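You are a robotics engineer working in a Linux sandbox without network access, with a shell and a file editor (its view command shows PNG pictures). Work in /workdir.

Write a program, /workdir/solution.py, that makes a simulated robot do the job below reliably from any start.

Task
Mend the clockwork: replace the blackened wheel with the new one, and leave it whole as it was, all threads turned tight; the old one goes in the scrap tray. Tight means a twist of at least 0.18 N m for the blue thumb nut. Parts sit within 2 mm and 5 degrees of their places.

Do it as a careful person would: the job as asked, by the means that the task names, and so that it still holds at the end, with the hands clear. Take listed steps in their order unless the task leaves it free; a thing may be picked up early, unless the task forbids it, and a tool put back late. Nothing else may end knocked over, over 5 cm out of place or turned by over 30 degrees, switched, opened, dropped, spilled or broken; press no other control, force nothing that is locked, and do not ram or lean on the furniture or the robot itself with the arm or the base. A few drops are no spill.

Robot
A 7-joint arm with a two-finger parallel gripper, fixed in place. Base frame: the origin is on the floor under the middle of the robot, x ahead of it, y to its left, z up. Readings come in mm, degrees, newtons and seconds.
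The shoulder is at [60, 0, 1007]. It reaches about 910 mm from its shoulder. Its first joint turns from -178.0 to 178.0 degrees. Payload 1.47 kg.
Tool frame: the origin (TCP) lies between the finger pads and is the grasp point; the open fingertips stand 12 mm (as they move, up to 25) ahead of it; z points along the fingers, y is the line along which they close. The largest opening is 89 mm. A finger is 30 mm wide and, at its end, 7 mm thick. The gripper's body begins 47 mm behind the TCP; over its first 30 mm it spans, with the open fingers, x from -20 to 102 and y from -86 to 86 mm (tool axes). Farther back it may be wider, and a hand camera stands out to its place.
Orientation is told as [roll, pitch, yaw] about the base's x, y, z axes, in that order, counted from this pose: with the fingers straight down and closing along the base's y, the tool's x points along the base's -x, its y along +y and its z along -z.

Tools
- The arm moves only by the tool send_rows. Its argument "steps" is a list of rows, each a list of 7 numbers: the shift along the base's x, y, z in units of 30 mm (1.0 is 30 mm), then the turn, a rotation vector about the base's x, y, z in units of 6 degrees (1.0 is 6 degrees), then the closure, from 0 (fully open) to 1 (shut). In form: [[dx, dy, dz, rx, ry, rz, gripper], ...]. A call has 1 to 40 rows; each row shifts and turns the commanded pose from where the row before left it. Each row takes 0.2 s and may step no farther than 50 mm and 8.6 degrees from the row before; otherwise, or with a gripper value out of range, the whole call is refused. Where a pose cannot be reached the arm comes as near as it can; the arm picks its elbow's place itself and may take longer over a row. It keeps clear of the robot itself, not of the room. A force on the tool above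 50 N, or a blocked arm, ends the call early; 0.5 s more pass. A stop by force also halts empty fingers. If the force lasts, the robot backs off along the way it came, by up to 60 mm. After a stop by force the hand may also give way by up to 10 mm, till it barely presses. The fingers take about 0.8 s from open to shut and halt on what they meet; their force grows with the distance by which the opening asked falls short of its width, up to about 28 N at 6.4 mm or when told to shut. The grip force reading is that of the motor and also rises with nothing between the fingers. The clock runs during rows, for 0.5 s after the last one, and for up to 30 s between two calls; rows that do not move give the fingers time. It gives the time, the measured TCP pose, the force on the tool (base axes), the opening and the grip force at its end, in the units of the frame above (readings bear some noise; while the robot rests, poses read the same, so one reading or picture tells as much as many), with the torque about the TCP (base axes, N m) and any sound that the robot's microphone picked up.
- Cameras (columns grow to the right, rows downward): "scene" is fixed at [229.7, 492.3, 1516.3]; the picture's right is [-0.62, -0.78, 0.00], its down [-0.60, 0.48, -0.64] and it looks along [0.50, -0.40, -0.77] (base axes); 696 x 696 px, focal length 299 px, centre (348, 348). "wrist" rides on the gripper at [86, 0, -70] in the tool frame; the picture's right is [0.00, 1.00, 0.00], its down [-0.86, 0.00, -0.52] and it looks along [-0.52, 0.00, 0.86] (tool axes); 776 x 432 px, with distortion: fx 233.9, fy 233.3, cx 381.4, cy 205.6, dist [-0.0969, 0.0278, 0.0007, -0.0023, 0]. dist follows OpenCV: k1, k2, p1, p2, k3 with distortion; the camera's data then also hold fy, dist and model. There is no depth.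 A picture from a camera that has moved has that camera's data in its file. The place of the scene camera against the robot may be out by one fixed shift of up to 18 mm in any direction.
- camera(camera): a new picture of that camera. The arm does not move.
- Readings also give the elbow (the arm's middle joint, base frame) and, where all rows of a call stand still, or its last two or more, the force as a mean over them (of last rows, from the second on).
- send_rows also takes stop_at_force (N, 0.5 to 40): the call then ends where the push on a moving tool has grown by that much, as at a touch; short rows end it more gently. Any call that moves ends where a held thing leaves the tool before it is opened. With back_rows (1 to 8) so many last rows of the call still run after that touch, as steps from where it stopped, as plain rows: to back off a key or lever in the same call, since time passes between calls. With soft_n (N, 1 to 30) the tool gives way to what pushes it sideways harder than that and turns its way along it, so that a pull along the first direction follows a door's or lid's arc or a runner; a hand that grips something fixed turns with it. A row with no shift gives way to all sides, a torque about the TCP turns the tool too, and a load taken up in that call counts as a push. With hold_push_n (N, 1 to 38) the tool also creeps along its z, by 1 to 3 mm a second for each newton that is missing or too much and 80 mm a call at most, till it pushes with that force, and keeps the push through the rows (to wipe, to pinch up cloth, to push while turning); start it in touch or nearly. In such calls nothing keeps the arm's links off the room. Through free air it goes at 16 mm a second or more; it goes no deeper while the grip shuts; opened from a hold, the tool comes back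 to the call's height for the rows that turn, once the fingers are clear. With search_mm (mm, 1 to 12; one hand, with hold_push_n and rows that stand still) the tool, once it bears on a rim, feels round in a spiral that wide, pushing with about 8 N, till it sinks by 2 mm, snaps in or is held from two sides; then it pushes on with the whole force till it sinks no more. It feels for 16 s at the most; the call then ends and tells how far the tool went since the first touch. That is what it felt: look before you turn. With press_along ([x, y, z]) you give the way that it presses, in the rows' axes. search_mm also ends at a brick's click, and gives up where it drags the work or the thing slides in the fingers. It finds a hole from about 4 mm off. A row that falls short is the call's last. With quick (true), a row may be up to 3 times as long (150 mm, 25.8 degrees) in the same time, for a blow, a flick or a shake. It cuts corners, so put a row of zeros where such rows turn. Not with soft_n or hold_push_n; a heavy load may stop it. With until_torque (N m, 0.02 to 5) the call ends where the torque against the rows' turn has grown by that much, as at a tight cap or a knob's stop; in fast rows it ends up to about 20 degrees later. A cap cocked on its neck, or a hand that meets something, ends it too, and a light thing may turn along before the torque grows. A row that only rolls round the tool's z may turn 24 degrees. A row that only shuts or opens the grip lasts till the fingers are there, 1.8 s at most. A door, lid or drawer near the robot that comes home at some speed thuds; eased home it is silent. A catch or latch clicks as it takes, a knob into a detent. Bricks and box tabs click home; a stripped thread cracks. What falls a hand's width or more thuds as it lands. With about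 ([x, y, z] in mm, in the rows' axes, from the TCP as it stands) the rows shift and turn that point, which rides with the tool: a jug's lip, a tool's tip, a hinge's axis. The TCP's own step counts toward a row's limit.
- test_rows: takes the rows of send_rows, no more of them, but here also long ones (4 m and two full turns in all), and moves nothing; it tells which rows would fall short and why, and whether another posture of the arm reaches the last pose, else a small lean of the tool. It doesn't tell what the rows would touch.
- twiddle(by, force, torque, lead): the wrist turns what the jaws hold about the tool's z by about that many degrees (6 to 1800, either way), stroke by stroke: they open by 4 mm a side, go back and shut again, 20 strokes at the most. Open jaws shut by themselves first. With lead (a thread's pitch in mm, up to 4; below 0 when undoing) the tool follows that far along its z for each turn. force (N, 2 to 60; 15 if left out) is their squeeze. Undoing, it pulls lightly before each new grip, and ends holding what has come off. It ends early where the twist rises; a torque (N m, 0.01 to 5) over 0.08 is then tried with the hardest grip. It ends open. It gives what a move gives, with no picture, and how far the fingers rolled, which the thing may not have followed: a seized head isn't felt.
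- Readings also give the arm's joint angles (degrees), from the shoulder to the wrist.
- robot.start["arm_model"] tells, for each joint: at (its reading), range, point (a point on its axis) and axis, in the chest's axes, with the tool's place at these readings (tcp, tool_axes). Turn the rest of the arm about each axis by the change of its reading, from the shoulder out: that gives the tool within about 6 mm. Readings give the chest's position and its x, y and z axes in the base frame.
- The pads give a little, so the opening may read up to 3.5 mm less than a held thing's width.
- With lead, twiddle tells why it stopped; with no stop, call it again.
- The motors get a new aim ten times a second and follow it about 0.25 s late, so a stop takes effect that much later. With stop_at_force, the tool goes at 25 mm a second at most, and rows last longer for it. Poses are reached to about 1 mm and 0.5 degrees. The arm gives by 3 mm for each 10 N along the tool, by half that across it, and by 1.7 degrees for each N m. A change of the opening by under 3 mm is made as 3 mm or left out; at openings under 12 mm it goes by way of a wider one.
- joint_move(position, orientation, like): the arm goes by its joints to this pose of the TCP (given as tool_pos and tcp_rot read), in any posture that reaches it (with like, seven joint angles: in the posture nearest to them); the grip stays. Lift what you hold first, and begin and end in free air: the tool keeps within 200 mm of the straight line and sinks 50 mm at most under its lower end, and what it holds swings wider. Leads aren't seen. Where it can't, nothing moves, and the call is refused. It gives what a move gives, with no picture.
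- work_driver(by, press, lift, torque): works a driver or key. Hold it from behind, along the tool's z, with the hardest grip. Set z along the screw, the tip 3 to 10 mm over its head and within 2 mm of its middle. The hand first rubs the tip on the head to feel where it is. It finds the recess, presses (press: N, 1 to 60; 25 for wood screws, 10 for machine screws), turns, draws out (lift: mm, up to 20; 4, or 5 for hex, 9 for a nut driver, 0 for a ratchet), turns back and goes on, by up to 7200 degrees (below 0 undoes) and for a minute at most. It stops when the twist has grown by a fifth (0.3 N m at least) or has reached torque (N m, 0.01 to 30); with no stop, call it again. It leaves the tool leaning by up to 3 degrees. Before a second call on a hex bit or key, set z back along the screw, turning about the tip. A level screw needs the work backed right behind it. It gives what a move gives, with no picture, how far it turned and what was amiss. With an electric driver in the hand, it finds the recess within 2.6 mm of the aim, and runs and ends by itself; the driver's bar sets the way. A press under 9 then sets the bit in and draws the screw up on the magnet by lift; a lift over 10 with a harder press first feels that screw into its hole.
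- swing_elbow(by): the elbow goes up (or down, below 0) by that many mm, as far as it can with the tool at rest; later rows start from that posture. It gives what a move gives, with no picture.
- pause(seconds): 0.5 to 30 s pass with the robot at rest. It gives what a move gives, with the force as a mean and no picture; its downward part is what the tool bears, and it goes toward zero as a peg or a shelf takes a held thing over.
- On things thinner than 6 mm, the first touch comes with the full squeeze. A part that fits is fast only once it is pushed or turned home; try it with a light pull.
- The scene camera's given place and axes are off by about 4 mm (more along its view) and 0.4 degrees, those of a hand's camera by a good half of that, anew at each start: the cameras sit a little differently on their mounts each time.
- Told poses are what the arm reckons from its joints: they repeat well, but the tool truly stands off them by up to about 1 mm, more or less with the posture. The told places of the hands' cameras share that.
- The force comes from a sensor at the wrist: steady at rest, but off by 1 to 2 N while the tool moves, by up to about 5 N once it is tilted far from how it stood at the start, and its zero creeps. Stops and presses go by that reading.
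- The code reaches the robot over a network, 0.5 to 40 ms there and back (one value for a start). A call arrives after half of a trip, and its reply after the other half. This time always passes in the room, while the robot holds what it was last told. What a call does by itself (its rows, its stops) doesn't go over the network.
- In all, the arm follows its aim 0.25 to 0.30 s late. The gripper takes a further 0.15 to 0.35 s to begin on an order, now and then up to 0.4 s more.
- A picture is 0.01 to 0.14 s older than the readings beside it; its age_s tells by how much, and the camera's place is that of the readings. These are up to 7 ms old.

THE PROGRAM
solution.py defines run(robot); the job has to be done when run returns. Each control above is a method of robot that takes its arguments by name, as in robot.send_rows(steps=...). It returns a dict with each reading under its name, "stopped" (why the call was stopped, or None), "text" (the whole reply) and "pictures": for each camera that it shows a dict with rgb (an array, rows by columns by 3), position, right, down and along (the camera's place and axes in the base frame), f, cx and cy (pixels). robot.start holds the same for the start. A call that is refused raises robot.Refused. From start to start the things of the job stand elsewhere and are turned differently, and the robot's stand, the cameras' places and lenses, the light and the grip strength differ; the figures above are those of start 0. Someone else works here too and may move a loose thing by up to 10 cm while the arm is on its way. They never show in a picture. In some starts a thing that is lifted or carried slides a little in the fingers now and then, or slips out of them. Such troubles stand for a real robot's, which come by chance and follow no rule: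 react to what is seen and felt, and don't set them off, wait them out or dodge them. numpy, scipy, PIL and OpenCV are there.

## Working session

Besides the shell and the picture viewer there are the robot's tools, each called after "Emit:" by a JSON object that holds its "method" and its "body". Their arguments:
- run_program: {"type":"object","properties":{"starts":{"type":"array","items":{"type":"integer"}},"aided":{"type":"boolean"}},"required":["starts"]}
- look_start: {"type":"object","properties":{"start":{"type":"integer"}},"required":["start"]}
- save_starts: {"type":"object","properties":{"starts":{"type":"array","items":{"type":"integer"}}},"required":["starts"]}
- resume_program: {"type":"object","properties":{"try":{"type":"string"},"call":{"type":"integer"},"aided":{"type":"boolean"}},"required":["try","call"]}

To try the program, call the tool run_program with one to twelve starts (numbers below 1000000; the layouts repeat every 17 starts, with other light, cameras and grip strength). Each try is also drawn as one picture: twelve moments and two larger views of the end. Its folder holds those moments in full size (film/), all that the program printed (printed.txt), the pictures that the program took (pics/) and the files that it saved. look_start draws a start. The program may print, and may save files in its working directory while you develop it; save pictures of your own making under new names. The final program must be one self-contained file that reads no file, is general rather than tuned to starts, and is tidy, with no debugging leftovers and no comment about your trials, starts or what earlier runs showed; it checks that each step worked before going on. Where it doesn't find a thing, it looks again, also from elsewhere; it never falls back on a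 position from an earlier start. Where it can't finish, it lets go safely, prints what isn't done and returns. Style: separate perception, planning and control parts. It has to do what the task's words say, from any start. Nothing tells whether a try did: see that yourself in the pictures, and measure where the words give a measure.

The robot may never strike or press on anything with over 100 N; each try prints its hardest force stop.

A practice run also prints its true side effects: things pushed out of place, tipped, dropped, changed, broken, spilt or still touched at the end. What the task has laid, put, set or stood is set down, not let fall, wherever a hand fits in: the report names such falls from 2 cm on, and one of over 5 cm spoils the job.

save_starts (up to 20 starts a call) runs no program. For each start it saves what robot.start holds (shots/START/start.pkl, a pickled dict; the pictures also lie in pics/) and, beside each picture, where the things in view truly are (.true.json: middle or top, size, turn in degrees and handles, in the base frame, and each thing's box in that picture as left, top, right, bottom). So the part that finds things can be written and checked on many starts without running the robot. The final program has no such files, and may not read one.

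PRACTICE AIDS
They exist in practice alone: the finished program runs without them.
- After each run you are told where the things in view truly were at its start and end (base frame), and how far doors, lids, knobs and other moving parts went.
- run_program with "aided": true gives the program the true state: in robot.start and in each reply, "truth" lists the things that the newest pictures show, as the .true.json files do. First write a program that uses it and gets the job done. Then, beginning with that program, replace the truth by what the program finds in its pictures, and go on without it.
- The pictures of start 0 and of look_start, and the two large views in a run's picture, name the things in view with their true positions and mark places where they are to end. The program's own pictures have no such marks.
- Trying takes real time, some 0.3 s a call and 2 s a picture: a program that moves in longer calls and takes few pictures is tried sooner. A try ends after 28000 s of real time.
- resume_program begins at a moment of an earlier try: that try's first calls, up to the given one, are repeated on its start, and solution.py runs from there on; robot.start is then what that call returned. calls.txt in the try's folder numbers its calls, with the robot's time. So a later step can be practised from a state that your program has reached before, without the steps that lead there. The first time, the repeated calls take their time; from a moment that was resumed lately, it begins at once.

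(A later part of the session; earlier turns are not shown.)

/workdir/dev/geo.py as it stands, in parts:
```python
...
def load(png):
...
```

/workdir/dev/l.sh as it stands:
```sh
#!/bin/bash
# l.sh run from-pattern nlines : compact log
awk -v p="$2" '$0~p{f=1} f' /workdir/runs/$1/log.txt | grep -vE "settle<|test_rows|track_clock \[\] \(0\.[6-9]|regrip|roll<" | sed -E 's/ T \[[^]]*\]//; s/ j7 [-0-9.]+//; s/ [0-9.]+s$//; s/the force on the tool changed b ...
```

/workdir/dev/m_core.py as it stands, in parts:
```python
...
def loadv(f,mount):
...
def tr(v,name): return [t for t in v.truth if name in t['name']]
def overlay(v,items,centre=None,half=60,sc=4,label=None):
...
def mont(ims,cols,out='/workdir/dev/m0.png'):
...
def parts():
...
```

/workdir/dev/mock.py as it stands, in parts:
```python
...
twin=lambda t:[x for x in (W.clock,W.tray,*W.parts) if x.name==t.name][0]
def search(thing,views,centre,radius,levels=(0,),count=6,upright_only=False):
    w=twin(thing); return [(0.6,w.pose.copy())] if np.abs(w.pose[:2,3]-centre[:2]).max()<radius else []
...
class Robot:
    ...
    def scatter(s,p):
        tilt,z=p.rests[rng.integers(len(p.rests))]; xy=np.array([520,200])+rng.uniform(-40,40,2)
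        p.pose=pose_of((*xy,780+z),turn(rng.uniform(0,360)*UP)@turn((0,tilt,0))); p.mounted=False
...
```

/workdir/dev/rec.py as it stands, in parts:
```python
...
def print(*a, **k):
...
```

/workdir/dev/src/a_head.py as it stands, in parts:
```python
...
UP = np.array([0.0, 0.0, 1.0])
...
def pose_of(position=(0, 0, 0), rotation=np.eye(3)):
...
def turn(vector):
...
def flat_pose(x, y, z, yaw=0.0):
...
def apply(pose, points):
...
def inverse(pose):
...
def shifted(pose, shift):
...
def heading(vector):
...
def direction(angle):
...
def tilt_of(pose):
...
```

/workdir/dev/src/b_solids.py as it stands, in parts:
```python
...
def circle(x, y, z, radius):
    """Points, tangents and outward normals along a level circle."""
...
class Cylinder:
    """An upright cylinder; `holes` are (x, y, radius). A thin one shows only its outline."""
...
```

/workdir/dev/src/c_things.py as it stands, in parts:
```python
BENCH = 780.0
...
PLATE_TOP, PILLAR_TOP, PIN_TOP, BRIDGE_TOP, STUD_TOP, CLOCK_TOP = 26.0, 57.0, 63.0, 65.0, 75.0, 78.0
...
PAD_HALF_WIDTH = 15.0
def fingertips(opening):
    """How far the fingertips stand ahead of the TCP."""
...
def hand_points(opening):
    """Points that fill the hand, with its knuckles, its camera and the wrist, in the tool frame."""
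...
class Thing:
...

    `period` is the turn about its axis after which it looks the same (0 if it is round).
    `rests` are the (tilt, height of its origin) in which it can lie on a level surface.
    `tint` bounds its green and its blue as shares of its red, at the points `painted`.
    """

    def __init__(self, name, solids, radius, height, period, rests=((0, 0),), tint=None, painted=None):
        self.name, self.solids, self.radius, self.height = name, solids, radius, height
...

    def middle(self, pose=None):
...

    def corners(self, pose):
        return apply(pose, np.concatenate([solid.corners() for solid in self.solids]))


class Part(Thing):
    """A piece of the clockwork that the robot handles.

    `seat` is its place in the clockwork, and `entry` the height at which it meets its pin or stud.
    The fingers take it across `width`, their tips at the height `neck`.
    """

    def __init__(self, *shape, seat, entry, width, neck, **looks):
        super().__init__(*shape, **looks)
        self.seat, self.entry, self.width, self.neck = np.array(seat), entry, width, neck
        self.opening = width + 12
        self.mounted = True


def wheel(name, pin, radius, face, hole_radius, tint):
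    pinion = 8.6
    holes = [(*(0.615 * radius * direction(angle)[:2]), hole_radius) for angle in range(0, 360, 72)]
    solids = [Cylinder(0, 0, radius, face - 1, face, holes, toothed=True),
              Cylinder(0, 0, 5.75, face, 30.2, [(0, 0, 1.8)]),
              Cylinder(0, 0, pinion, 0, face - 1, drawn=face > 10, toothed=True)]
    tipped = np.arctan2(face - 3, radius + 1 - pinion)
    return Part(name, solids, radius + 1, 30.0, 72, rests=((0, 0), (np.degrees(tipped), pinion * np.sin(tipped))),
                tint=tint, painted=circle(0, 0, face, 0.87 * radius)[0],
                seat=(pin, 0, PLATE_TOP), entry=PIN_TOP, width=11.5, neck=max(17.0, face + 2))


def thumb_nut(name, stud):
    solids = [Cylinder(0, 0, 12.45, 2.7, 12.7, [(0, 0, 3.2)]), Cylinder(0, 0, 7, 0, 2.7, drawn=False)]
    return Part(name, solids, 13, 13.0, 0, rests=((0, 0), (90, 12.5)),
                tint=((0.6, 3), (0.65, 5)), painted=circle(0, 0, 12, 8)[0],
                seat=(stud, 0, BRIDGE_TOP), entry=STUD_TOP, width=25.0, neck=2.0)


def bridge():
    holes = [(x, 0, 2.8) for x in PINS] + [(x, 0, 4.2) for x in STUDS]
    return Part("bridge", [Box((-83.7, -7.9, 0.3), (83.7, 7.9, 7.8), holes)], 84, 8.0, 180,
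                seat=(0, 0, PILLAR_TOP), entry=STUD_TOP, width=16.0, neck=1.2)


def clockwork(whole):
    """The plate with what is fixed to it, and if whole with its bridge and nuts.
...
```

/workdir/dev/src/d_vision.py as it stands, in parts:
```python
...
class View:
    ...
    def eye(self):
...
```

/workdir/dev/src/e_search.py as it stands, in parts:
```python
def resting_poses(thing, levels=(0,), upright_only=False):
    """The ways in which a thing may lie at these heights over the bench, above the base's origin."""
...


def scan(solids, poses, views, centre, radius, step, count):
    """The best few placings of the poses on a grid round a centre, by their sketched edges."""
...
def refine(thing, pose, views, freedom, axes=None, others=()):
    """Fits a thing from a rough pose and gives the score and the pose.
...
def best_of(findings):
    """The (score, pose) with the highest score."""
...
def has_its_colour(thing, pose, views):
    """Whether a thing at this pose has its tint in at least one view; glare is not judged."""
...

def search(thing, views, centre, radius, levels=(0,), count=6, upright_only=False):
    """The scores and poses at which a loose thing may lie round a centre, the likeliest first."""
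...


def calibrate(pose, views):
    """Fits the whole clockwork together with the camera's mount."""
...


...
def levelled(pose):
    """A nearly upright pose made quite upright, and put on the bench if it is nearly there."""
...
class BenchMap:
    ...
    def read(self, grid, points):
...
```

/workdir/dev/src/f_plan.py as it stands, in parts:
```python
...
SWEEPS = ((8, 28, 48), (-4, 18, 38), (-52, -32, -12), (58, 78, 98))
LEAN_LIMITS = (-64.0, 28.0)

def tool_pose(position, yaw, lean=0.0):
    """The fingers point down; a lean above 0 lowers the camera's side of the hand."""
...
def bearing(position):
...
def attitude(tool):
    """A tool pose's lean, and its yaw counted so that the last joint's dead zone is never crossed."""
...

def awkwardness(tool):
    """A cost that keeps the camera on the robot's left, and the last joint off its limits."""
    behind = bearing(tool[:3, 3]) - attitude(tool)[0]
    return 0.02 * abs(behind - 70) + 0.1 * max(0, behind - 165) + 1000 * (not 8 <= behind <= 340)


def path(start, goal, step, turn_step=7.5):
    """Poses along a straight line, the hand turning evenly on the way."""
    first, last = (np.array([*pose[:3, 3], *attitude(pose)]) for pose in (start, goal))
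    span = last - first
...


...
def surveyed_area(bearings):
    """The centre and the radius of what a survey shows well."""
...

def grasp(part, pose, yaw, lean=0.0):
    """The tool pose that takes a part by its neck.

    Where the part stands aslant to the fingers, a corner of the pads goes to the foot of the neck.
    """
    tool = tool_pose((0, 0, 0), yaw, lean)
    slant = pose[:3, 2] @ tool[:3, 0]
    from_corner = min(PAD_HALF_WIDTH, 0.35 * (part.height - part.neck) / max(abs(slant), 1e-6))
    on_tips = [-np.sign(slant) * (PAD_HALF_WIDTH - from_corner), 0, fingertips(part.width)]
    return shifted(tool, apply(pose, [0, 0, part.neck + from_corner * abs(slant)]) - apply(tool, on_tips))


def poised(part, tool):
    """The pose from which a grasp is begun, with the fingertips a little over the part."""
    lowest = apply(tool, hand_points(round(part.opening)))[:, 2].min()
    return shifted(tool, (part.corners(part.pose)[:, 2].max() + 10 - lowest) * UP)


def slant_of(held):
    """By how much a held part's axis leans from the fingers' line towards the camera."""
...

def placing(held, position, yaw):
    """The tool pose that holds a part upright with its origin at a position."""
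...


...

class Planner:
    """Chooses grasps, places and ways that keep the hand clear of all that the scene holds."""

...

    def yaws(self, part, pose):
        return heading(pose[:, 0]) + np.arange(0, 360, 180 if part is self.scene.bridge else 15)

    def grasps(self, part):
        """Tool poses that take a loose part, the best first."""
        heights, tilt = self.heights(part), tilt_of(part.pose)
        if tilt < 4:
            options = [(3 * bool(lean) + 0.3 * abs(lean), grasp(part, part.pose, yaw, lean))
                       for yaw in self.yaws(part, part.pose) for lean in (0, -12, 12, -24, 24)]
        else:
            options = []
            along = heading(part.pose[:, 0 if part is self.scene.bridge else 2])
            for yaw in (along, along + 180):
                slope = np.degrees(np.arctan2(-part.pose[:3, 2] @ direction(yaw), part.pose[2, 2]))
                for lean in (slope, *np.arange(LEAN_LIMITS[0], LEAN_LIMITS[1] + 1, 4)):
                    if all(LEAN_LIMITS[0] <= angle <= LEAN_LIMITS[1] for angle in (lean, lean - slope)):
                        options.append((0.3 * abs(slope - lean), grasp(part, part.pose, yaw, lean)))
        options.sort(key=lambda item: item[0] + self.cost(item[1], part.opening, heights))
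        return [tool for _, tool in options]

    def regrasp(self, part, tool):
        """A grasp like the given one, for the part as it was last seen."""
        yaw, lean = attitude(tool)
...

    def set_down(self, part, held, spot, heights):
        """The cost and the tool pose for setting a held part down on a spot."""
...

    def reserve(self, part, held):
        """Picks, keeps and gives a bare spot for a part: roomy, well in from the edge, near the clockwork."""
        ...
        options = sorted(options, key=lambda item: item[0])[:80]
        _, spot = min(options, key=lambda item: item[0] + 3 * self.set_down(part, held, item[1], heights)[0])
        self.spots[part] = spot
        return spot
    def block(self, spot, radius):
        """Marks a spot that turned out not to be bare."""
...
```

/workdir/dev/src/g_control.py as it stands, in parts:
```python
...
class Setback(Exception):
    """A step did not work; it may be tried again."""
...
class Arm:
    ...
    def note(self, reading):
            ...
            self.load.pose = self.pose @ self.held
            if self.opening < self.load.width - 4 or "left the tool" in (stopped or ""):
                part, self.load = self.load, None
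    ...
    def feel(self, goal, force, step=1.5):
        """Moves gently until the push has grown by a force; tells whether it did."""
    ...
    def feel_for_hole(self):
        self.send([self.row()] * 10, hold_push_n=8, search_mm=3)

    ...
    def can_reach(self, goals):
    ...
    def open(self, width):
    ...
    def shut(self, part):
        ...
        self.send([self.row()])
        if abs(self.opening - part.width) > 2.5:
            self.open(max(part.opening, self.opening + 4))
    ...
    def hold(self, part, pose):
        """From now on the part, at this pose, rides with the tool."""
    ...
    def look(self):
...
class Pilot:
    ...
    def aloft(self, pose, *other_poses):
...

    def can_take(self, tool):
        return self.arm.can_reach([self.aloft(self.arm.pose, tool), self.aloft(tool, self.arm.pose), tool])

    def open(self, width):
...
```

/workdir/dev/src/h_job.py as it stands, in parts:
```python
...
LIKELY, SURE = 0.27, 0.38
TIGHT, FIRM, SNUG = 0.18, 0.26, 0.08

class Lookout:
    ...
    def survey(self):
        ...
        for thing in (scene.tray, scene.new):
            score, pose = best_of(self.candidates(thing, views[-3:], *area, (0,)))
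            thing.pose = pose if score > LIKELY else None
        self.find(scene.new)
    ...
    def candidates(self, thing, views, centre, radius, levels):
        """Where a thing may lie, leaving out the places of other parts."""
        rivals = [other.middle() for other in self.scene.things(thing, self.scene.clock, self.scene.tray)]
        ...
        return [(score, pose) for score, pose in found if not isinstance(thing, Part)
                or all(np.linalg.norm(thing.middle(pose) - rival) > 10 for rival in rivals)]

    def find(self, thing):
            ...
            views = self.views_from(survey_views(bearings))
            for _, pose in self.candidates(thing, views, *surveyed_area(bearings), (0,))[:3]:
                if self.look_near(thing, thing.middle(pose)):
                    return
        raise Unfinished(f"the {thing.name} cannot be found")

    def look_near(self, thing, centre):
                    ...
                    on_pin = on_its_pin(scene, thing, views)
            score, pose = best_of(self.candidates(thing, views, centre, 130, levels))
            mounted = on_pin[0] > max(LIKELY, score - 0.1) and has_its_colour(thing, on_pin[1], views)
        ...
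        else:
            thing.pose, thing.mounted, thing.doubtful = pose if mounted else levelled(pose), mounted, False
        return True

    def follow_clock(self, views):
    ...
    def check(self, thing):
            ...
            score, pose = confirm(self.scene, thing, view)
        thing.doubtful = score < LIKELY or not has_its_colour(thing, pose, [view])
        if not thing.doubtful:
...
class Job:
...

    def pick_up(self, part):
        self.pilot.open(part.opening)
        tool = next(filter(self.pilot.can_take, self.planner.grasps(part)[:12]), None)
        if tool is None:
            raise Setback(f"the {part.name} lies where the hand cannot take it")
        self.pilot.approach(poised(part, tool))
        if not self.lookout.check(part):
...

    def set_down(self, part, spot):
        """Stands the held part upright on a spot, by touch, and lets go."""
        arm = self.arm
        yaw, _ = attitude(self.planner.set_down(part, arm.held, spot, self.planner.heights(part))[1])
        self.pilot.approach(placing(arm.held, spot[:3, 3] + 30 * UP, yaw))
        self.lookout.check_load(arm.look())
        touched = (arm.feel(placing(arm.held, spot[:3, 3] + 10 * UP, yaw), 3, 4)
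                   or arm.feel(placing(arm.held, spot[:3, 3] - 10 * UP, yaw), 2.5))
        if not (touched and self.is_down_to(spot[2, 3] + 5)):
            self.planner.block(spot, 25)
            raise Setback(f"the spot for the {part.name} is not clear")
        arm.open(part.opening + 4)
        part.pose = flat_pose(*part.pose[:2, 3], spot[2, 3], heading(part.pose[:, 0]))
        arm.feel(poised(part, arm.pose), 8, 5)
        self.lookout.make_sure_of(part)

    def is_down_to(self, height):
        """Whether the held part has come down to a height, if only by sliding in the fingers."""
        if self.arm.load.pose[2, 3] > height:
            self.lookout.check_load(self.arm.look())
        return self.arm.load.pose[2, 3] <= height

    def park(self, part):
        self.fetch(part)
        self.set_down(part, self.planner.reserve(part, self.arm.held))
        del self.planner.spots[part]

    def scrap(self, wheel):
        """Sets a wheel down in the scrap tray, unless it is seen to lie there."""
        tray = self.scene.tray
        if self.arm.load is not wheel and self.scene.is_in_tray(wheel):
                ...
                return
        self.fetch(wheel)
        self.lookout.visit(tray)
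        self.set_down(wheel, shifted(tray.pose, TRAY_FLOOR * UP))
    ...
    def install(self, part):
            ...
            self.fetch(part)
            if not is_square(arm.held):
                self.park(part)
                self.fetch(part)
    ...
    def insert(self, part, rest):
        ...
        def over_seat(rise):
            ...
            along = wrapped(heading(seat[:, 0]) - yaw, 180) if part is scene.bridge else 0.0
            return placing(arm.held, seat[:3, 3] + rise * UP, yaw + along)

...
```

```bash
cd /workdir; dev/l.sh 015_start3 "STEP install first" 42 200 | grep -vE "move<|rise|open<open"; echo; dev/l.sh 015_start111 "STEP install first" 36 200 | grep -vE "move<|rise|open<open"
```

```text
STEP install first thumb nut
#438 feel<approach t 727.9 [706.7, 32.6, 830.3] [0.0, -12.1, -61.5] F [-0.2, -0.8, 0.3] op 36.9 0.0  
#439 v54    confirm ['first thumb nut'] (0.75, [708.5  27.2 780. ] y-46.5 t0.0)  ERR [ 0.5 -1.8  0.5] tilt 0
#442 feel<grip t 731.3 [706.0, 31.9, 809.1] [0.0, -12.0, -61.4] F [-0.4, -0.7, 0.4] op 36.9 0.0  
#443 shut<grip t 732.7 [706.0, 31.8, 809.3] [0.0, -12.1, -61.4] F [-0.44, -0.7, 0.49] op 26.0 27.8  
#446 feel<approach t 741.7 [706.7, 24.9, 839.1] [0.1, -12.0, -74.8] F [-0.3, -0.5, -0.5] op 26.0 28.1  
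#447 v55    in_hand ['first thumb nut'] (0.46, [708.1  19.8 809.8] y-59.8 t0.1)  HELD [ 0.9 -0.  29.8] y164.7 t168.0 slant -12.0 ERR [ 0.1 -1.2  0.3] tilt 0
#448 feel<set_down t 743.6 [706.6, 24.3, 819.5] [-0.1, -12.1, -75.0] F [-0.2, -0.7, -0.3] op 26.0 27.7  
#449 feel<set_down t 746.2 [706.6, 25.9, 809.3] [-0.1, -12.0, -75.0] F [0.0, -1.1, 0.2] op 26.0 28.4 row 11: FORCE 
#450 open<set_down t 747.3 [706.6, 25.9, 809.2] [-0.1, -12.0, -75.0] F [-0.07, -1.07, -0.12] op 40.8 0.1  
#451 feel<set_down t 748.9 [706.1, 25.6, 830.3] [-0.1, -12.0, -75.0] F [-0.1, -0.8, -0.2] op 40.8 0.0  
#452 v56    confirm ['first thumb nut'] (0.77, [707.6  20.5 780. ] y-60.0 t0.0)  ERR [ 0.6 -1.5  0.5] tilt 0
#457 feel<approach t 757.8 [706.4, 26.3, 830.4] [-0.1, -12.1, -75.0] F [-0.2, -0.7, 0.3] op 36.9 0.0  
#458 v57    confirm ['first thumb nut'] (0.78, [707.5  20.4 780. ] y-60.0 t0.0)  ERR [ 0.5 -1.6  0.5] tilt 0
#460 feel<grip t 760.4 [705.8, 25.4, 809.8] [0.0, -12.0, -75.0] F [0.0, -0.4, 0.4] op 36.9 0.1  
#461 shut<grip t 761.5 [705.7, 25.4, 809.9] [0.0, -12.0, -75.0] F [-0.2, -0.49, 0.56] op 26.0 28.6  
PRINT Setback: the first thumb nut slipped out of the fingers.
#463 wait t 764.6 [706.1, 25.4, 837.0] [0.0, -12.0, -75.0] F [-0.21, -0.58, 0.11] op 0.0 22.7  
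#474 v60    on_its_pin ['first thumb nut'] (0.06, [488.8  29.8 855. ] y-14.3 t0.0)  ERR [-218.2    8.8   75.5] tilt 0
    search ['first thumb nut'] ((0.86, [706.9  20.  779.7] y-0.0 t0.9), (0.84, [732.6  92.1 778.9] y-0.0 t2.2), (0.48, [617.4  49.5 808.2] y-0.7 t12.7), (0.47, [705.2  27.7 790.7] y99.1 t102.2), (0.41
#478 feel<approach t 792.2 [706.9, 25.6, 829.9] [-0.2, -11.8, -75.0] F [-0.2, -0.6, 0.3] op 36.9 0.0  
#479 v61    confirm ['first thumb nut'] (0.74, [707.1  20.  780. ] y-0.0 t0.0)  ERR [ 0.1 -1.   0.5] tilt 0
#481 feel<grip t 794.9 [706.2, 24.6, 809.0] [0.4, -12.3, -75.1] F [-0.2, -0.4, 0.2] op 36.9 0.1  

STEP install first thumb nut
#410 feel<approach t 721.8 [732.6, -131.0, 825.9] [0.1, -0.2, -72.6] F [-0.5, 0.0, 0.9] op 36.8 0.0  
#411 v56    confirm ['first thumb nut'] (0.74, [ 732.1 -132.4  780. ] y-42.8 t0.0)  ERR [ 1.1 -0.4  0.5] tilt 0
#414 feel<grip t 725.1 [732.8, -133.6, 806.6] [-0.1, -0.1, -73.0] F [-0.3, -0.1, 0.6] op 36.8 0.2  
#419 shut<grip t 729.6 [732.5, -132.3, 807.2] [-0.1, -0.1, -72.5] F [-0.35, 0.18, 0.67] op 24.8 27.6  
PRINT Setback: the first thumb nut slipped out of the fingers.
#421 wait t 735.0 [732.2, -132.3, 887.6] [-0.1, -0.1, -72.5] F [-0.07, 0.31, 0.49] op 0.0 22.6  
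#430 v59    on_its_pin ['first thumb nut'] (0.03, [602.6 -45.5 858.7] y-3.4 t0.0)  ERR [-172.4  102.5   79.2] tilt 180
    search ['first thumb nut'] ((0.82, [ 776.  -148.3  777. ] y0.0 t0.2), (0.68, [ 769.5 -146.   787.4] y160.1 t113.4), (0.63, [ 780.7 -152.3  782.4] y139.2 t64.4), (0.46, [ 773.3 -138.7  788.8] y-0.3
#436 v62    on_its_pin ['first thumb nut'] (0.00, [602.2 -45.5 845.7] y-3.3 t0.0)  ERR [-172.8  102.5   66.2] tilt 180
    search ['first thumb nut'] ((0.78, [ 776.9 -148.1  776.7] y0.0 t3.6), (0.64, [ 782.4 -151.1  782. ] y151.9 t70.8), (0.51, [ 771.7 -142.7  787.7] y1.4 t18.2), (0.47, [ 779.1 -144.7  790.7] y175.9 t
#440 feel<approach t 773.7 [772.2, -146.1, 826.9] [0.3, -12.1, -30.4] F [0.1, -0.3, 0.6] op 37.2 0.2  
#441 v63    confirm ['first thumb nut'] (0.66, [ 777.2 -148.2  776.7] y0.0 t0.0)  ERR [ 2.2 -0.2 -2.8] tilt 180
#442 feel<grip t 775.9 [772.1, -144.9, 807.1] [-0.1, -12.4, -29.8] F [-0.1, -0.7, 1.0] op 37.2 0.1 row 6: FORCE 
#448 shut<grip t 781.9 [772.6, -145.7, 807.5] [0.0, -12.1, -29.8] F [-0.46, -0.62, 6.92] op 26.0 27.8  
#451 feel<approach t 792.9 [617.6, 104.1, 840.2] [0.1, -12.2, -60.1] F [0.4, -0.4, 0.2] op 25.6 27.9  
#452 v64    in_hand ['first thumb nut'] (0.38, [621.3 100.1 809.4] y-30.1 t0.2)  HELD [ 1.3  1.2 31.2] y149.4 t168.0 slant -12.0 ERR [ 2.3 -1.9 -3.1] tilt 180
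#453 feel<set_down t 794.7 [616.9, 104.6, 821.4] [-0.2, -11.5, -60.0] F [0.2, 0.1, -0.1] op 25.6 27.8  
#454 feel<set_down t 797.7 [617.2, 104.7, 807.9] [0.0, -12.1, -59.6] F [0.3, -0.2, 0.8] op 25.6 27.6 row 12: FORCE 
```

```bash
cd /workdir && for s in 0 3 106 109 111 118; do echo == $s; grep "in_hand \['bridge" runs/015_start$s/log.txt | sed -E 's/.*HELD//' | cut -c1-110; done; grep -n "test_rows" runs/015_start3/log.txt | sed -n 5,12p | cut -c1-260; for s in 0 3 106 109 111 118; do echo == $s;  grep -B7 -A0 "PRINT Setback" runs/015_start$s/log.txt | grep -E "Setback|confirm|on_its|in_hand" | cut -c1-150 | head -5; done
```

```text
== 0
 [ 0.1 -0.8 28.6] y179.9 t180.0 slant 0.0 ERR [-0.5 -0.7 -1.9] tilt 0 0.4s
 [-0.4 -1.  28.7] y-179.9 t180.0 slant 0.0 ERR [-0.1 -0.6 -0.1] tilt 1 0.3s
== 3
 [-0.1 -0.8 26.6] y-179.8 t179.9 slant 0.1 ERR [ 0.5 -0.4  0.4] tilt 0 0.4s
 [ 0.5 -1.  26.8] y-179.9 t180.0 slant -0.0 ERR [ 0.  -0.5 -0.2] tilt 0 0.3s
 [ 0.5 -1.1 26.8] y179.8 t180.0 slant 0.0 ERR [ 0.7 -1.1  0.3] tilt 0 0.3s
== 106
 [ 0.4 -1.1 27.1] y-179.7 t180.0 slant 0.0 ERR [-1.  -0.4 -0. ] tilt 0 0.4s
 [-0.  -0.8 26.6] y-179.8 t180.0 slant -0.0 ERR [-1.2 -0.2 -0.5] tilt 0 0.3s
== 109
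 [-0.9  1.1 25.8] y-179.9 t180.0 slant 0.0 ERR [-1.   1.8  0.3] tilt 0 0.3s
 [ 0.1 -0.4 26.5] y-180.0 t180.0 slant 0.0 ERR [-0.5  1.1  0. ] tilt 0 0.3s
== 111
 [-0.5  0.2 23.9] y0.1 t180.0 slant 0.0 ERR [-0.8  0.4  2.3] tilt 1 0.4s
 [-0.1 -0.1 26.1] y0.2 t180.0 slant 0.0 ERR [-1.7 -0.  -0.1] tilt 0 0.2s
 [-0.1 -0.1 26.1] y0.2 t180.0 slant 0.0 ERR [-1.7 -0.2 -0.3] tilt 0 0.3s
== 118
 [-0.5 -0.5 26.9] y179.9 t179.9 slant -0.1 ERR [-1.1 -0.6 -0.3] tilt 0 0.4s
 [-0.5 -0.9 26.3] y-179.9 t180.0 slant -0.0 ERR [-0.9 -0.3 -0.2] tilt 1 0.3s
477:#409 test_rows can_reach<can_take<pick_up every row is in reach
512:#436 test_rows can_reach<can_take<pick_up every row is in reach
534:#455 test_rows can_reach<can_take<pick_up every row is in reach
560:#476 test_rows can_reach<can_take<pick_up every row is in reach
585:#498 test_rows can_reach<can_take<pick_up every row is in reach
615:#522 test_rows can_reach<can_take<pick_up every row is in reach
642:#543 test_rows can_reach<can_take<pick_up every row is in reach
669:#564 test_rows can_reach<can_take<pick_up every row is in reach
== 0
    confirm ['new wheel'] (0.03, [541.4 353.4 780. ] y68.8 t0.0)  ERR [-39.6  37.4   0. ] tilt 0 0.1s
PRINT Setback: the new wheel is not where it was.
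== 3
PRINT Setback: the blackened wheel slipped out of the fingers.
    confirm ['first thumb nut'] (0.78, [707.5  20.4 780. ] y-60.0 t0.0)  ERR [ 0.5 -1.6  0.5] tilt 0 0.1s
PRINT Setback: the first thumb nut slipped out of the fingers.
    in_hand ['first thumb nut'] (0.37, [489.3  29.3 866.9] y63.8 t0.3)  HELD [ 1.  -0.9 30.5] y104.7 t168.0 slant -12.0 ERR [ 1.3 -0.7 -0.6] tilt 0 0.
PRINT Setback: the first thumb nut has turned in the fingers.
== 106
    on_its_pin ['silver wheel'] (0.27, [600.7  96.8 805.9] y-26.4 t0.0)  ERR [-0.3 -1.2 -0.1] tilt 0 0.3s
PRINT Setback: the silver wheel does not sit right down.
== 109
    confirm ['silver wheel'] (0.49, [588.9 364.5 780. ] y-29.0 t0.0)  ERR [-1.1  1.5  0. ] tilt 0 0.1s
PRINT Setback: the silver wheel is not where it was.
== 111
PRINT Setback: the bridge slipped out of the fingers.
    confirm ['copper wheel'] (0.01, [550.9 218.6 780. ] y34.8 t0.0)  ERR [-51.1  10.6   0. ] tilt 1 0.1s
PRINT Setback: the copper wheel is not where it was.
PRINT Setback: the first thumb nut slipped out of the fingers.
PRINT Setback: the first thumb nut does not get tight.
== 118
    on_its_pin ['silver wheel'] (0.23, [696.  136.4 806.1] y-16.5 t0.0)  ERR [-1.  -0.6  0.1] tilt 0 0.4s
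PRINT Setback: the silver wheel does not sit right down.
```

```bash
cd /workdir && grep -B2 "silver wheel'\] (0.2[37]" runs/015_start106/log.txt runs/015_start118/log.txt | grep SNAP | cut -c1-60; grep -B2 "confirm \['bridge" runs/015_start0/log.txt | grep SNAP | cut -c1-60; cat > dev/t18.py <<'E'
exec(open('/workdir/dev/m_core.py').read())
P=parts()
def lv(f):
    v=pickle.load(open(f,'rb')); return loadv(f,v['mount'].copy())
ims=[]
for a in sys.argv[2:]:
    r,s,n,k,half=a.split(','); half=int(half)
    v=lv(f'/workdir/runs/{r}_start{s}/v{int(n):03d}.pkl'); ts=tr(v,k)
    t=min(ts,key=lambda t:np.linalg.norm(np.array(t['centre'][:2])-v.tool[:2,3])); print(a,t)
    ims.append(cv2.resize(overlay(v,[],np.array(t['centre'],float),half=half,sc=4),(400,400),interpolation=cv2.INTER_AREA))
mont(ims,int(sys.argv[1]))
E
```

```text
runs/015_start106/log.txt-#351 SNAP 38 look<check_clock<chec
runs/015_start118/log.txt-#364 SNAP 41 look<check_clock<chec
#214 SNAP 17 look<check<make_sure_of
#383 SNAP 49 look<check<pick_up
```

```bash
cd /workdir && python dev/t18.py 3 015,106,38,silver,50 015,118,41,silver,50 015,111,63,nut,40 015,111,58,nut,25 015,0,49,bridge,130 015,3,57,nut,40 | cut -c1-200
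```

```text
015,106,38,silver,50 {'name': 'silver escape wheel', 'centre': [601.0, 98.0, 821.0], 'size': [41.0, 41.0, 30.0], 'yaw': -27.0, 'tilt': 0, 'foot_top_z': [806.0, 836.0]}
015,118,41,silver,50 {'name': 'silver escape wheel', 'centre': [697.0, 137.0, 821.0], 'size': [41.0, 41.0, 30.0], 'yaw': -15.0, 'tilt': 0, 'foot_top_z': [806.0, 836.0]}
015,111,63,nut,40 {'name': 'blue thumb nut', 'centre': [775.0, -148.0, 786.0], 'size': [26.0, 25.0, 13.0], 'yaw': 166.0, 'tilt': 180, 'foot_top_z': [780.0, 793.0]}
015,111,58,nut,25 {'name': 'blue thumb nut', 'centre': [775.0, -148.0, 786.0], 'size': [26.0, 25.0, 13.0], 'yaw': 166.0, 'tilt': 180, 'foot_top_z': [780.0, 793.0]}
015,0,49,bridge,130 {'name': 'brass bridge', 'centre': [677.0, 301.0, 784.0], 'size': [168.0, 16.0, 8.0], 'yaw': -40.0, 'tilt': 0, 'foot_top_z': [780.0, 788.0]}
015,3,57,nut,40 {'name': 'blue thumb nut', 'centre': [707.0, 22.0, 786.0], 'size': [26.0, 25.0, 13.0], 'yaw': -59.0, 'tilt': 0, 'foot_top_z': [780.0, 793.0]}
```

View /workdir/dev/m0.png

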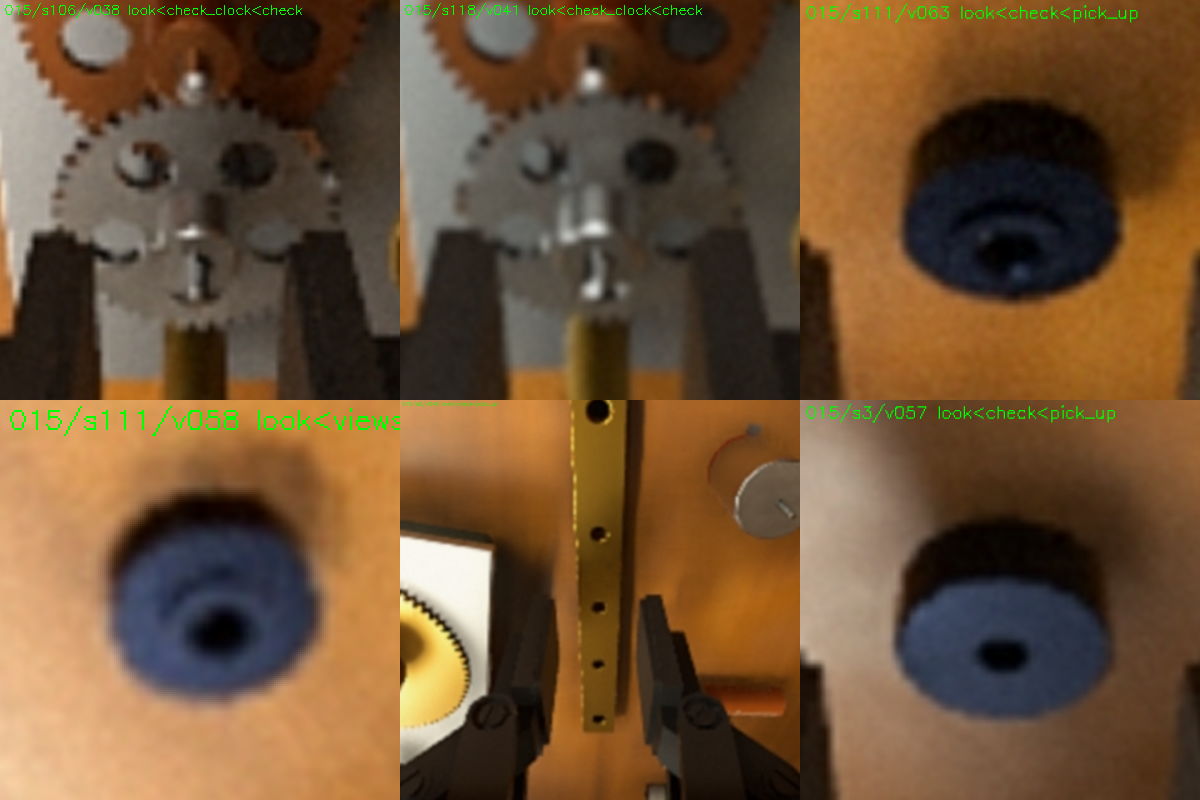

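```bash
cd /workdir
cat > dev/ed.py <<'E'
def sub(p,*pairs):
    p='/workdir/dev/src/'+p if '/' not in p else p
    s=open(p).read()
    for a,b in pairs:
        assert s.count(a)==1,(p,a,s.count(a)); s=s.replace(a,b)
    open(p,'w').write(s)
def between(p,a,b,new):
    p='/workdir/dev/src/'+p if '/' not in p else p
    s=open(p).read(); i=s.index(a); j=s.index(b,i+1) if b else len(s)
    open(p,'w').write(s[:i]+new+s[j:])
E
python - <<'E'
exec(open('dev/ed.py').read())
sub('c_things.py',
("`rests` are the (tilt, height of its origin) in which it can lie on a level surface.","`rests` are the tilts at which it can lie on a level surface."),
("rests=((0, 0),), tint","rests=(0,), tint"))
between('c_things.py','class Part(Thing):','def bridge():','''class Part(Thing):
    """A piece of the clockwork that the robot handles; its first solid is its main body.

    `seat` is its place in the clockwork, and `entry` the height at which it meets its pin or stud.
    The fingers take it by its neck, which begins at the height `neck`, or by its rim if it lies overturned.
    """

    def __init__(self, *shape, seat, entry, neck, neck_width, **looks):
        super().__init__(*shape, **looks)
        self.seat, self.entry, self.neck, self.neck_width = np.array(seat), entry, neck, neck_width
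        self.mounted, self.overturned = True, False

    @property
    def width(self):
        return 2 * self.solids[0].radius if self.overturned else self.neck_width

    @property
    def opening(self):
        return self.width + 12


def wheel(name, pin, radius, face, hole_radius, tint):
    pinion, hub, top = 8.6, 5.75, 30.2
    holes = [(*(0.615 * radius * direction(angle)[:2]), hole_radius) for angle in range(0, 360, 72)]
    solids = [Cylinder(0, 0, radius, face - 1, face, holes, toothed=True),
              Cylinder(0, 0, hub, face, top, [(0, 0, 1.8)]),
              Cylinder(0, 0, pinion, 0, face - 1, [(0, 0, 2.5)], drawn=face > 10, toothed=True)]
    rests = (0, heading((radius + 1 - pinion, face - 3)), heading((hub - radius, top - face)), 180)
    return Part(name, solids, radius + 1, 30.0, 72, rests=rests,
                tint=tint, painted=circle(0, 0, face, 0.87 * radius)[0],
                seat=(pin, 0, PLATE_TOP), entry=PIN_TOP, neck=max(17.0, face + 2), neck_width=2 * hub)


def thumb_nut(name, stud):
    solids = [Cylinder(0, 0, 12.45, 2.7, 12.7, [(0, 0, 3.2)]), Cylinder(0, 0, 7, 0, 2.7, [(0, 0, 4.0)])]
    return Part(name, solids, 13, 13.0, 0, rests=(0, 90, 180),
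                tint=((0.6, 3), (0.65, 5)), painted=circle(0, 0, 12, 8)[0],
                seat=(stud, 0, BRIDGE_TOP), entry=STUD_TOP, neck=2.0, neck_width=25.0)


''')
sub('c_things.py',("entry=STUD_TOP, width=16.0, neck=1.2)","entry=STUD_TOP, neck=1.2, neck_width=16.0)"),
('''        return apply(pose, np.concatenate([solid.corners() for solid in self.solids]))
''','''        return apply(pose, np.concatenate([solid.corners() for solid in self.solids]))

    def underside(self, pose):
        return self.corners(pose)[:, 2].min()
'''))
between('e_search.py','def resting_poses','def scan(','''def resting_poses(thing, tilt, levels):
    """The ways in which a thing may lie with a tilt at these heights over the bench, above the base's origin."""
    tilted = pose_of(rotation=turn((0, tilt, 0)))
    lift = -thing.underside(tilted) if tilt else 0.0
    period = 360 if 0 < tilt < 180 else thing.period * (thing.period > 90)
    return [flat_pose(0, 0, BENCH + level + lift, yaw) @ tilted
            for level in levels for yaw in np.arange(0, max(period, 1), 20 if thing.radius < 40 else 6)]


''')
between('e_search.py','def search(','def calibrate(','''def search(thing, views, centre, radius, levels=(0,), count=5):
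    """The scores and poses at which a loose thing may lie round a centre, the likeliest first."""
    if not isinstance(thing, Part):
        step, freedom = 7, [7, 7, 0, 0, 0]
    elif thing.radius > 40:
        step, freedom = 4, [6, 6, 2, 2, 2]
    else:
        step, freedom = 3, [4, 4, 4, 8, 8]
    found = [refine(thing, pose, views, freedom) for tilt in thing.rests
             for pose in scan(thing.solids, resting_poses(thing, tilt, levels), views, centre, radius, step, count)]

    def doubt(finding):
        return min(0.025 * abs(thing.underside(finding[1]) - BENCH), 0.07) - finding[0]

    return sorted((finding for finding in found if has_its_colour(thing, finding[1], views)), key=doubt)


''')
sub('f_plan.py',("LEAN_LIMITS = (-64.0, 28.0)","LEANS = range(-56, 29, 4)"))
between('f_plan.py','def awkwardness','def path(','''def awkwardness(tool):
    """A cost that keeps the camera on the robot's left, the last joint off its limits, and leans outward."""
    ahead, leaning = bearing(tool[:3, 3]), tool[:3, 2] * [1, 1, 0]
    behind = ahead - attitude(tool)[0]
    return (0.02 * abs(behind - 70) + 0.1 * max(0, behind - 165) + 1000 * (not 8 <= behind <= 340)
            + 5 * (np.linalg.norm(leaning) - leaning @ direction(ahead)))


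''')
between('f_plan.py','def grasp(part','def poised','''def grasp(part, pose, yaw, lean=0.0):
    """The tool pose that takes a part by its neck or, if it is overturned, by the middle of its rim.

    Where the fingers come aslant, a corner of the pads goes to the foot of the line that they hold.
    """
    if part.overturned:
        foot, axis, length = apply(pose, (part.solids[0].low + part.solids[0].high) / 2 * UP), UP, 11
        foot[2] = max(foot[2] - 12, part.underside(pose) + 1.5)
    else:
        foot, axis, length = apply(pose, part.neck * UP), pose[:3, 2], part.height - part.neck
    tool = tool_pose((0, 0, 0), yaw, lean)
    slant = axis @ tool[:3, 0]
    from_corner = min(PAD_HALF_WIDTH, 0.35 * length / max(abs(slant), 1e-6))
    on_tips = [-np.sign(slant) * (PAD_HALF_WIDTH - from_corner), 0, fingertips(part.width)]
    return shifted(tool, foot + from_corner * abs(slant) * axis - apply(tool, on_tips))


''')
between('f_plan.py','def placing(','class Planner','''def righting_lean(held):
    """The lean that brings a held part as near to upright as the hand can."""
    return np.clip(-slant_of(held), LEANS[0], LEANS[-1])


def lowest_point(part, held, tool):
    """The height of what is lowest of the hand and the part in it."""
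    return min(part.underside(tool @ held), apply(tool, hand_points(round(part.width)))[:, 2].min())


def placing(part, held, position, yaw):
    """The tool pose that stands a held part up on a position."""
    tool = tool_pose((0, 0, 0), yaw, righting_lean(held))
    return shifted(tool, position - [*apply(tool, held[:3, 3])[:2], lowest_point(part, held, tool)])


def is_square(part, held):
    """Whether a part is held well enough to be fitted."""
    return not part.overturned and abs(slant_of(held)) < 14


def upright_hold(part):
    """The pose in the tool frame of a part that was taken squarely."""
    return inverse(grasp(part, np.eye(4), 0))


''')
between('f_plan.py','    def yaws(self','    def regrasp','''    def yaws(self, part, pose):
        """The yaws at which the fingers close squarely on a part."""
        if part is self.scene.bridge:
            return heading(pose[:, 0]) + np.array([0, 180])
        if 4 < tilt_of(pose) < 172:
            return heading(pose[:, 2]) + np.array([0, 180])
        return heading(pose[:, 0]) + np.arange(0, 360, 15)

    def grasps(self, part):
        """Tool poses that take a loose part, the best first: clear of things, and good for standing it up."""
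        heights = self.heights(part)

        def cost(tool):
            held = inverse(tool) @ part.pose
            slant = slant_of(held)
            aslant = 0 if part.overturned else 0.3 * abs(slant) + 3 * (abs(slant) > 2)
            return aslant + abs(slant + righting_lean(held)) + self.cost(tool, part.opening, heights)

        return sorted((grasp(part, part.pose, yaw, lean) for yaw in self.yaws(part, part.pose) for lean in LEANS),
                      key=cost)

''')
between('f_plan.py','    def set_down(self','    def reserve(','''    def set_downs(self, part, held, spot, heights):
        """The costs and the tool poses for setting a held part down on a spot, the best first."""
        tools = [placing(part, held, spot[:3, 3], yaw) for yaw in self.yaws(part, spot)]
        return sorted(((self.cost(tool, part.opening, heights), tool) for tool in tools), key=lambda item: item[0])

''')
sub('f_plan.py',('''        _, spot = min(options, key=lambda item: item[0] + 3 * self.set_down(part, held, item[1], heights)[0])
''','''        _, spot = min(options, key=lambda item: item[0] + sum(
            3 * self.set_downs(part, hold, item[1], heights)[0][0] for hold in (held, upright_hold(part))))
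'''))
sub('g_control.py',("hold_push_n=8, search_mm=3)","hold_push_n=8, search_mm=3, press_along=[0, 0, -1])"),
("if abs(self.opening - part.width) > 2.5:","if not -4 < self.opening - part.width < 2.5:"),
("self.opening < self.load.width - 4 or","self.opening < self.load.width - 5 or"),
('''    def can_take(self, tool):
        return self.arm.can_reach([self.aloft(self.arm.pose, tool), self.aloft(tool, self.arm.pose), tool])
''','''    def first_in_reach(self, tools):
        """The first of some tool poses that the arm can come down to."""
        for tool in tools[:40]:
            if self.arm.can_reach([self.aloft(self.arm.pose, tool), self.aloft(tool, self.arm.pose), tool]):
                return tool
        raise Setback("the place is out of the arm's reach")
'''))
sub('h_job.py',
("TIGHT, FIRM, SNUG = 0.18, 0.26, 0.08","TIGHT, FIRM, SNUG = 0.18, 0.28, 0.08"),
('''            score, pose = best_of(self.candidates(thing, views[-3:], *area, (0,)))
''','''            score, pose = self.candidates(thing, views[-3:], *area, (0,))[0]
'''),
('''        """Where a thing may lie, leaving out the places of other parts."""''','''        """Where a thing may lie, the likeliest first, leaving out the places of other parts."""'''),
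('''for rival in rivals)]
''','''for rival in rivals)] or [(0.0, None)]
'''),
('''            for _, pose in self.candidates(thing, views, *surveyed_area(bearings), (0,))[:3]:
                if self.look_near(thing, thing.middle(pose)):
                    return
''','''            tried = []
            for score, pose in self.candidates(thing, views, *surveyed_area(bearings), (0,)):
                if score > 0.1 and len(tried) < 3 and all(np.linalg.norm(thing.middle(pose) - at) > 80 for at in tried):
                    tried.append(thing.middle(pose))
                    if self.look_near(thing, tried[-1]):
                        return
'''),
("score, pose = best_of(self.candidates(thing, views, centre, 130, levels))","score, pose = self.candidates(thing, views, centre, 130, levels)[0]"),
('''            thing.pose, thing.mounted, thing.doubtful = pose if mounted else levelled(pose), mounted, False
''','''            thing.pose, thing.mounted, thing.doubtful = pose if mounted else levelled(pose), mounted, False
            thing.overturned = len(thing.rests) > 1 and tilt_of(pose) > 70
'''),
("thing.doubtful = score < LIKELY or not has_its_colour(thing, pose, [view])","thing.doubtful = score < LIKELY"),
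('''        tool = next(filter(self.pilot.can_take, self.planner.grasps(part)[:12]), None)
        if tool is None:
            raise Setback(f"the {part.name} lies where the hand cannot take it")
''','''        tool = self.pilot.first_in_reach(self.planner.grasps(part))
'''),
('''        self.fetch(wheel)
        self.lookout.visit(tray)''','''        self.fetch_squarely(wheel)
        self.lookout.visit(tray)'''),
('''            self.fetch(part)
            if not is_square(arm.held):
                self.park(part)
                self.fetch(part)
''','''            self.fetch_squarely(part)
'''),
("return placing(arm.held, seat[:3, 3] + rise * UP, yaw + along)","return placing(part, arm.held, seat[:3, 3] + rise * UP, yaw + along)"),
("if not is_square(arm.held):\n            raise","if not is_square(part, arm.held):\n            raise"),
('''    def pick_up(self''','''    def fetch_squarely(self, part):
        """Gets a part into the hand the right way up, standing it up on the bench as often as that takes."""
        for _ in range(6):
            self.fetch(part)
            if is_square(part, self.arm.held):
                return
            self.park(part)
        raise Setback(f"the {part.name} will not stand up")

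    def pick_up(self'''))
between('h_job.py','    def set_down(self','    def park(','''    def set_down(self, part, spot):
        """Stands the held part up on a spot, by touch, and lets go."""
        arm, options = self.arm, self.planner.set_downs(part, self.arm.held, spot, self.planner.heights(part))
        yaw, _ = attitude(self.pilot.first_in_reach([tool for _, tool in options]))

        def over_spot(rise):
            return placing(part, arm.held, spot[:3, 3] + rise * UP, yaw)

        self.pilot.approach(over_spot(30))
        self.lookout.check_load(arm.look())
        touched = arm.feel(over_spot(10), 3, 4) or arm.feel(over_spot(-10), 2.5)
        if not (touched and self.is_down_to(spot[2, 3] + 5)):
            self.planner.block(spot, 25)
            raise Setback(f"the spot for the {part.name} is not clear")
        arm.open(part.opening + 4)
        arm.feel(poised(part, arm.pose), 8, 5)
        if part.overturned:
            self.lookout.find(part)
        else:
            part.pose = flat_pose(*part.pose[:2, 3], spot[2, 3], heading(part.pose[:, 0]))
            self.lookout.make_sure_of(part)

    def is_down_to(self, height):
        """Whether the held part has come down to a height, if only by sliding in the fingers."""
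        arm = self.arm
        if lowest_point(arm.load, arm.held, arm.pose) > height:
            self.lookout.check_load(arm.look())
        return lowest_point(arm.load, arm.held, arm.pose) <= height

''')
E
sed -i 's/levels=(0,),count=6,upright_only=False/levels=(0,),count=6/; s/tilt,z=p.rests\[rng.integers(len(p.rests))\];/tilt=p.rests[rng.integers(len(p.rests))]; z=-p.underside(pose_of(rotation=turn((0,tilt,0))));/' dev/mock.py; dev/build.sh
cat > dev/t19.py <<'E'
exec(open('/workdir/dev/m_core.py').read())
P=parts()
def lv(f):
    v=pickle.load(open(f,'rb')); return loadv(f,v['mount'].copy())
for a in sys.argv[1:]:
    r,s,n,k=a.split(','); n=int(n)
    V=[lv(f'/workdir/runs/{r}_start{s}/v{i:03d}.pkl') for i in range(n-2,n+1)]
    t=min([t for v in V for t in tr(v,k)],key=lambda t:np.linalg.norm(np.array(t['centre'][:2])-V[1].tool[:2,3]))
    t0=time.time(); F=search(P[k],V,np.array(t['centre'])+[5,5,0],130,(0,9,26,38)); print(a,t['centre'],t['tilt'],'%.1fs'%(time.time()-t0))
    print('   ',' | '.join('%.2f %s t%.0f u%.1f'%(sc,(P[k].middle(p)-t['centre']).round(0),tilt_of(p),P[k].underside(p)-780) for sc,p in F[:4]))
E
for s in 0 3 106 109 111 118; do grep -B4 "  search" runs/015_start$s/log.txt | grep -E "SNAP|search" | awk -v s=$s '/SNAP/{v=$3; next} {print s, v, $2,$3,$4,$5}' | tail -n +4 | head -6 | tr '\n' ';'; echo; done
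```

```text
1746 solution.py
0 8 ['new wheel'] ((0.71, [540.7;0 28 ['scrap tray'] ((0.72, [374.1;0 35 ['new wheel'] ((0.67, [581.3;0 38 ['new wheel'] ((0.70, [581.;
3 8 ['new wheel'] ((0.71, [523.1;3 29 ['blackened wheel'] ((0.58, [454.5;3 32 ['blackened wheel'] ((0.71, [454.5;3 60 ['first thumb nut'] ((0.86,;
106 8 ['new wheel'] ((0.71, [480.9;106 41 ['silver wheel'] ((0.47, [600.8;
109 8 ['new wheel'] ((0.73, [524.5;109 38 ['silver wheel'] ((0.71, [588.8;
111 8 ['new wheel'] ((0.73, [516.9;111 20 ['bridge'] ((0.23, [683.3 -67.6;111 42 ['copper wheel'] ((0.62, [602.7;111 45 ['copper wheel'] ((0.69, [602.5;111 59 ['first thumb nut'] ((0.82,;111 62 ['first thumb nut'] ((0.78,;
118 8 ['new wheel'] ((0.64, [594.2;118 44 ['silver wheel'] ((0.48, [695.9;
```

```bash
cd /workdir && python dev/t19.py 015,111,59,nut 015,111,62,nut 015,3,60,nut 015,3,32,black 015,109,38,silver 015,111,45,copper 015,0,38,new 015,111,8,new 015,106,41,silver
```

```text
015,111,59,nut [775.0, -148.0, 786.0] 180 14.5s
    0.82 [ 1. -0. -3.] t0 u-3.0 | 0.72 [1. 0. 0.] t174 u-1.4 | 0.72 [ 1. -0. -0.] t175 u-1.4 | 0.65 [ 2. -1. -2.] t63 u-8.5
015,111,62,nut [775.0, -148.0, 786.0] 180 13.1s
    0.78 [ 1.  0. -3.] t4 u-3.8 | 0.71 [ 1.  0. -0.] t177 u-1.2 | 0.71 [ 1.  0. -1.] t176 u-1.6 | 0.47 [-2.  4.  6.] t73 u-0.7
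015,3,60,nut [707.0, 21.0, 786.0] 0 14.8s
    0.86 [-0. -1.  0.] t1 u-0.4 | 0.84 [25. 71. -1.] t2 u-1.4 | 0.64 [25. 71.  2.] t176 u0.8 | 0.65 [-0. -1.  3.] t179 u2.3
015,3,32,black [455.0, 95.0, 795.0] 0 27.9s
    0.71 [-1. -1. -0.] t0 u-0.2 | 0.47 [-2.  1.  1.] t11 u-0.1 | 0.30 [-2.  2.  1.] t11 u-0.3 | 0.35 [-58. 103.  20.] t167 u19.4
015,109,38,silver [590.0, 363.0, 795.0] 0 27.6s
    0.71 [-1.  1.  0.] t0 u-0.0 | 0.52 [-1.  1. 10.] t179 u9.4 | 0.40 [-3.  1.  9.] t149 u8.3 | 0.39 [-5.  3. 12.] t143 u10.0
015,111,45,copper [602.0, 208.0, 795.0] 0 27.6s
    0.69 [ 1. -0.  0.] t1 u-0.1 | 0.56 [ 1. -0. -2.] t179 u-2.8 | 0.29 [0. 1. 1.] t40 u-0.5 | 0.19 [ 71. -55.   1.] t133 u-0.5
015,0,38,new [581.0, 316.0, 795.0] 0 27.9s
    0.70 [-0. -1. -1.] t1 u-0.9 | 0.36 [1. 4. 1.] t14 u-0.7 | 0.30 [ 8. 90.  0.] t16 u-1.6 | 0.27 [-3.  7. -0.] t128 u-1.5
015,111,8,new [516.0, 47.0, 796.0] 12 27.8s
    0.74 [ 2.  0. -0.] t13 u-0.7 | 0.73 [ 2.  0. -0.] t13 u-0.7 | 0.60 [2. 1. 0.] t8 u0.3 | 0.26 [5. 0. 0.] t17 u-0.6
015,106,41,silver [601.0, 98.0, 821.0] 0 31.1s
    0.47 [-1. -1. -1.] t1 u25.2 | 0.20 [-99.  28. -26.] t55 u-0.7 | 0.25 [ 35.  41. -16.] t152 u8.9 | 0.18 [ 44.  38. -26.] t4 u-0.6
```

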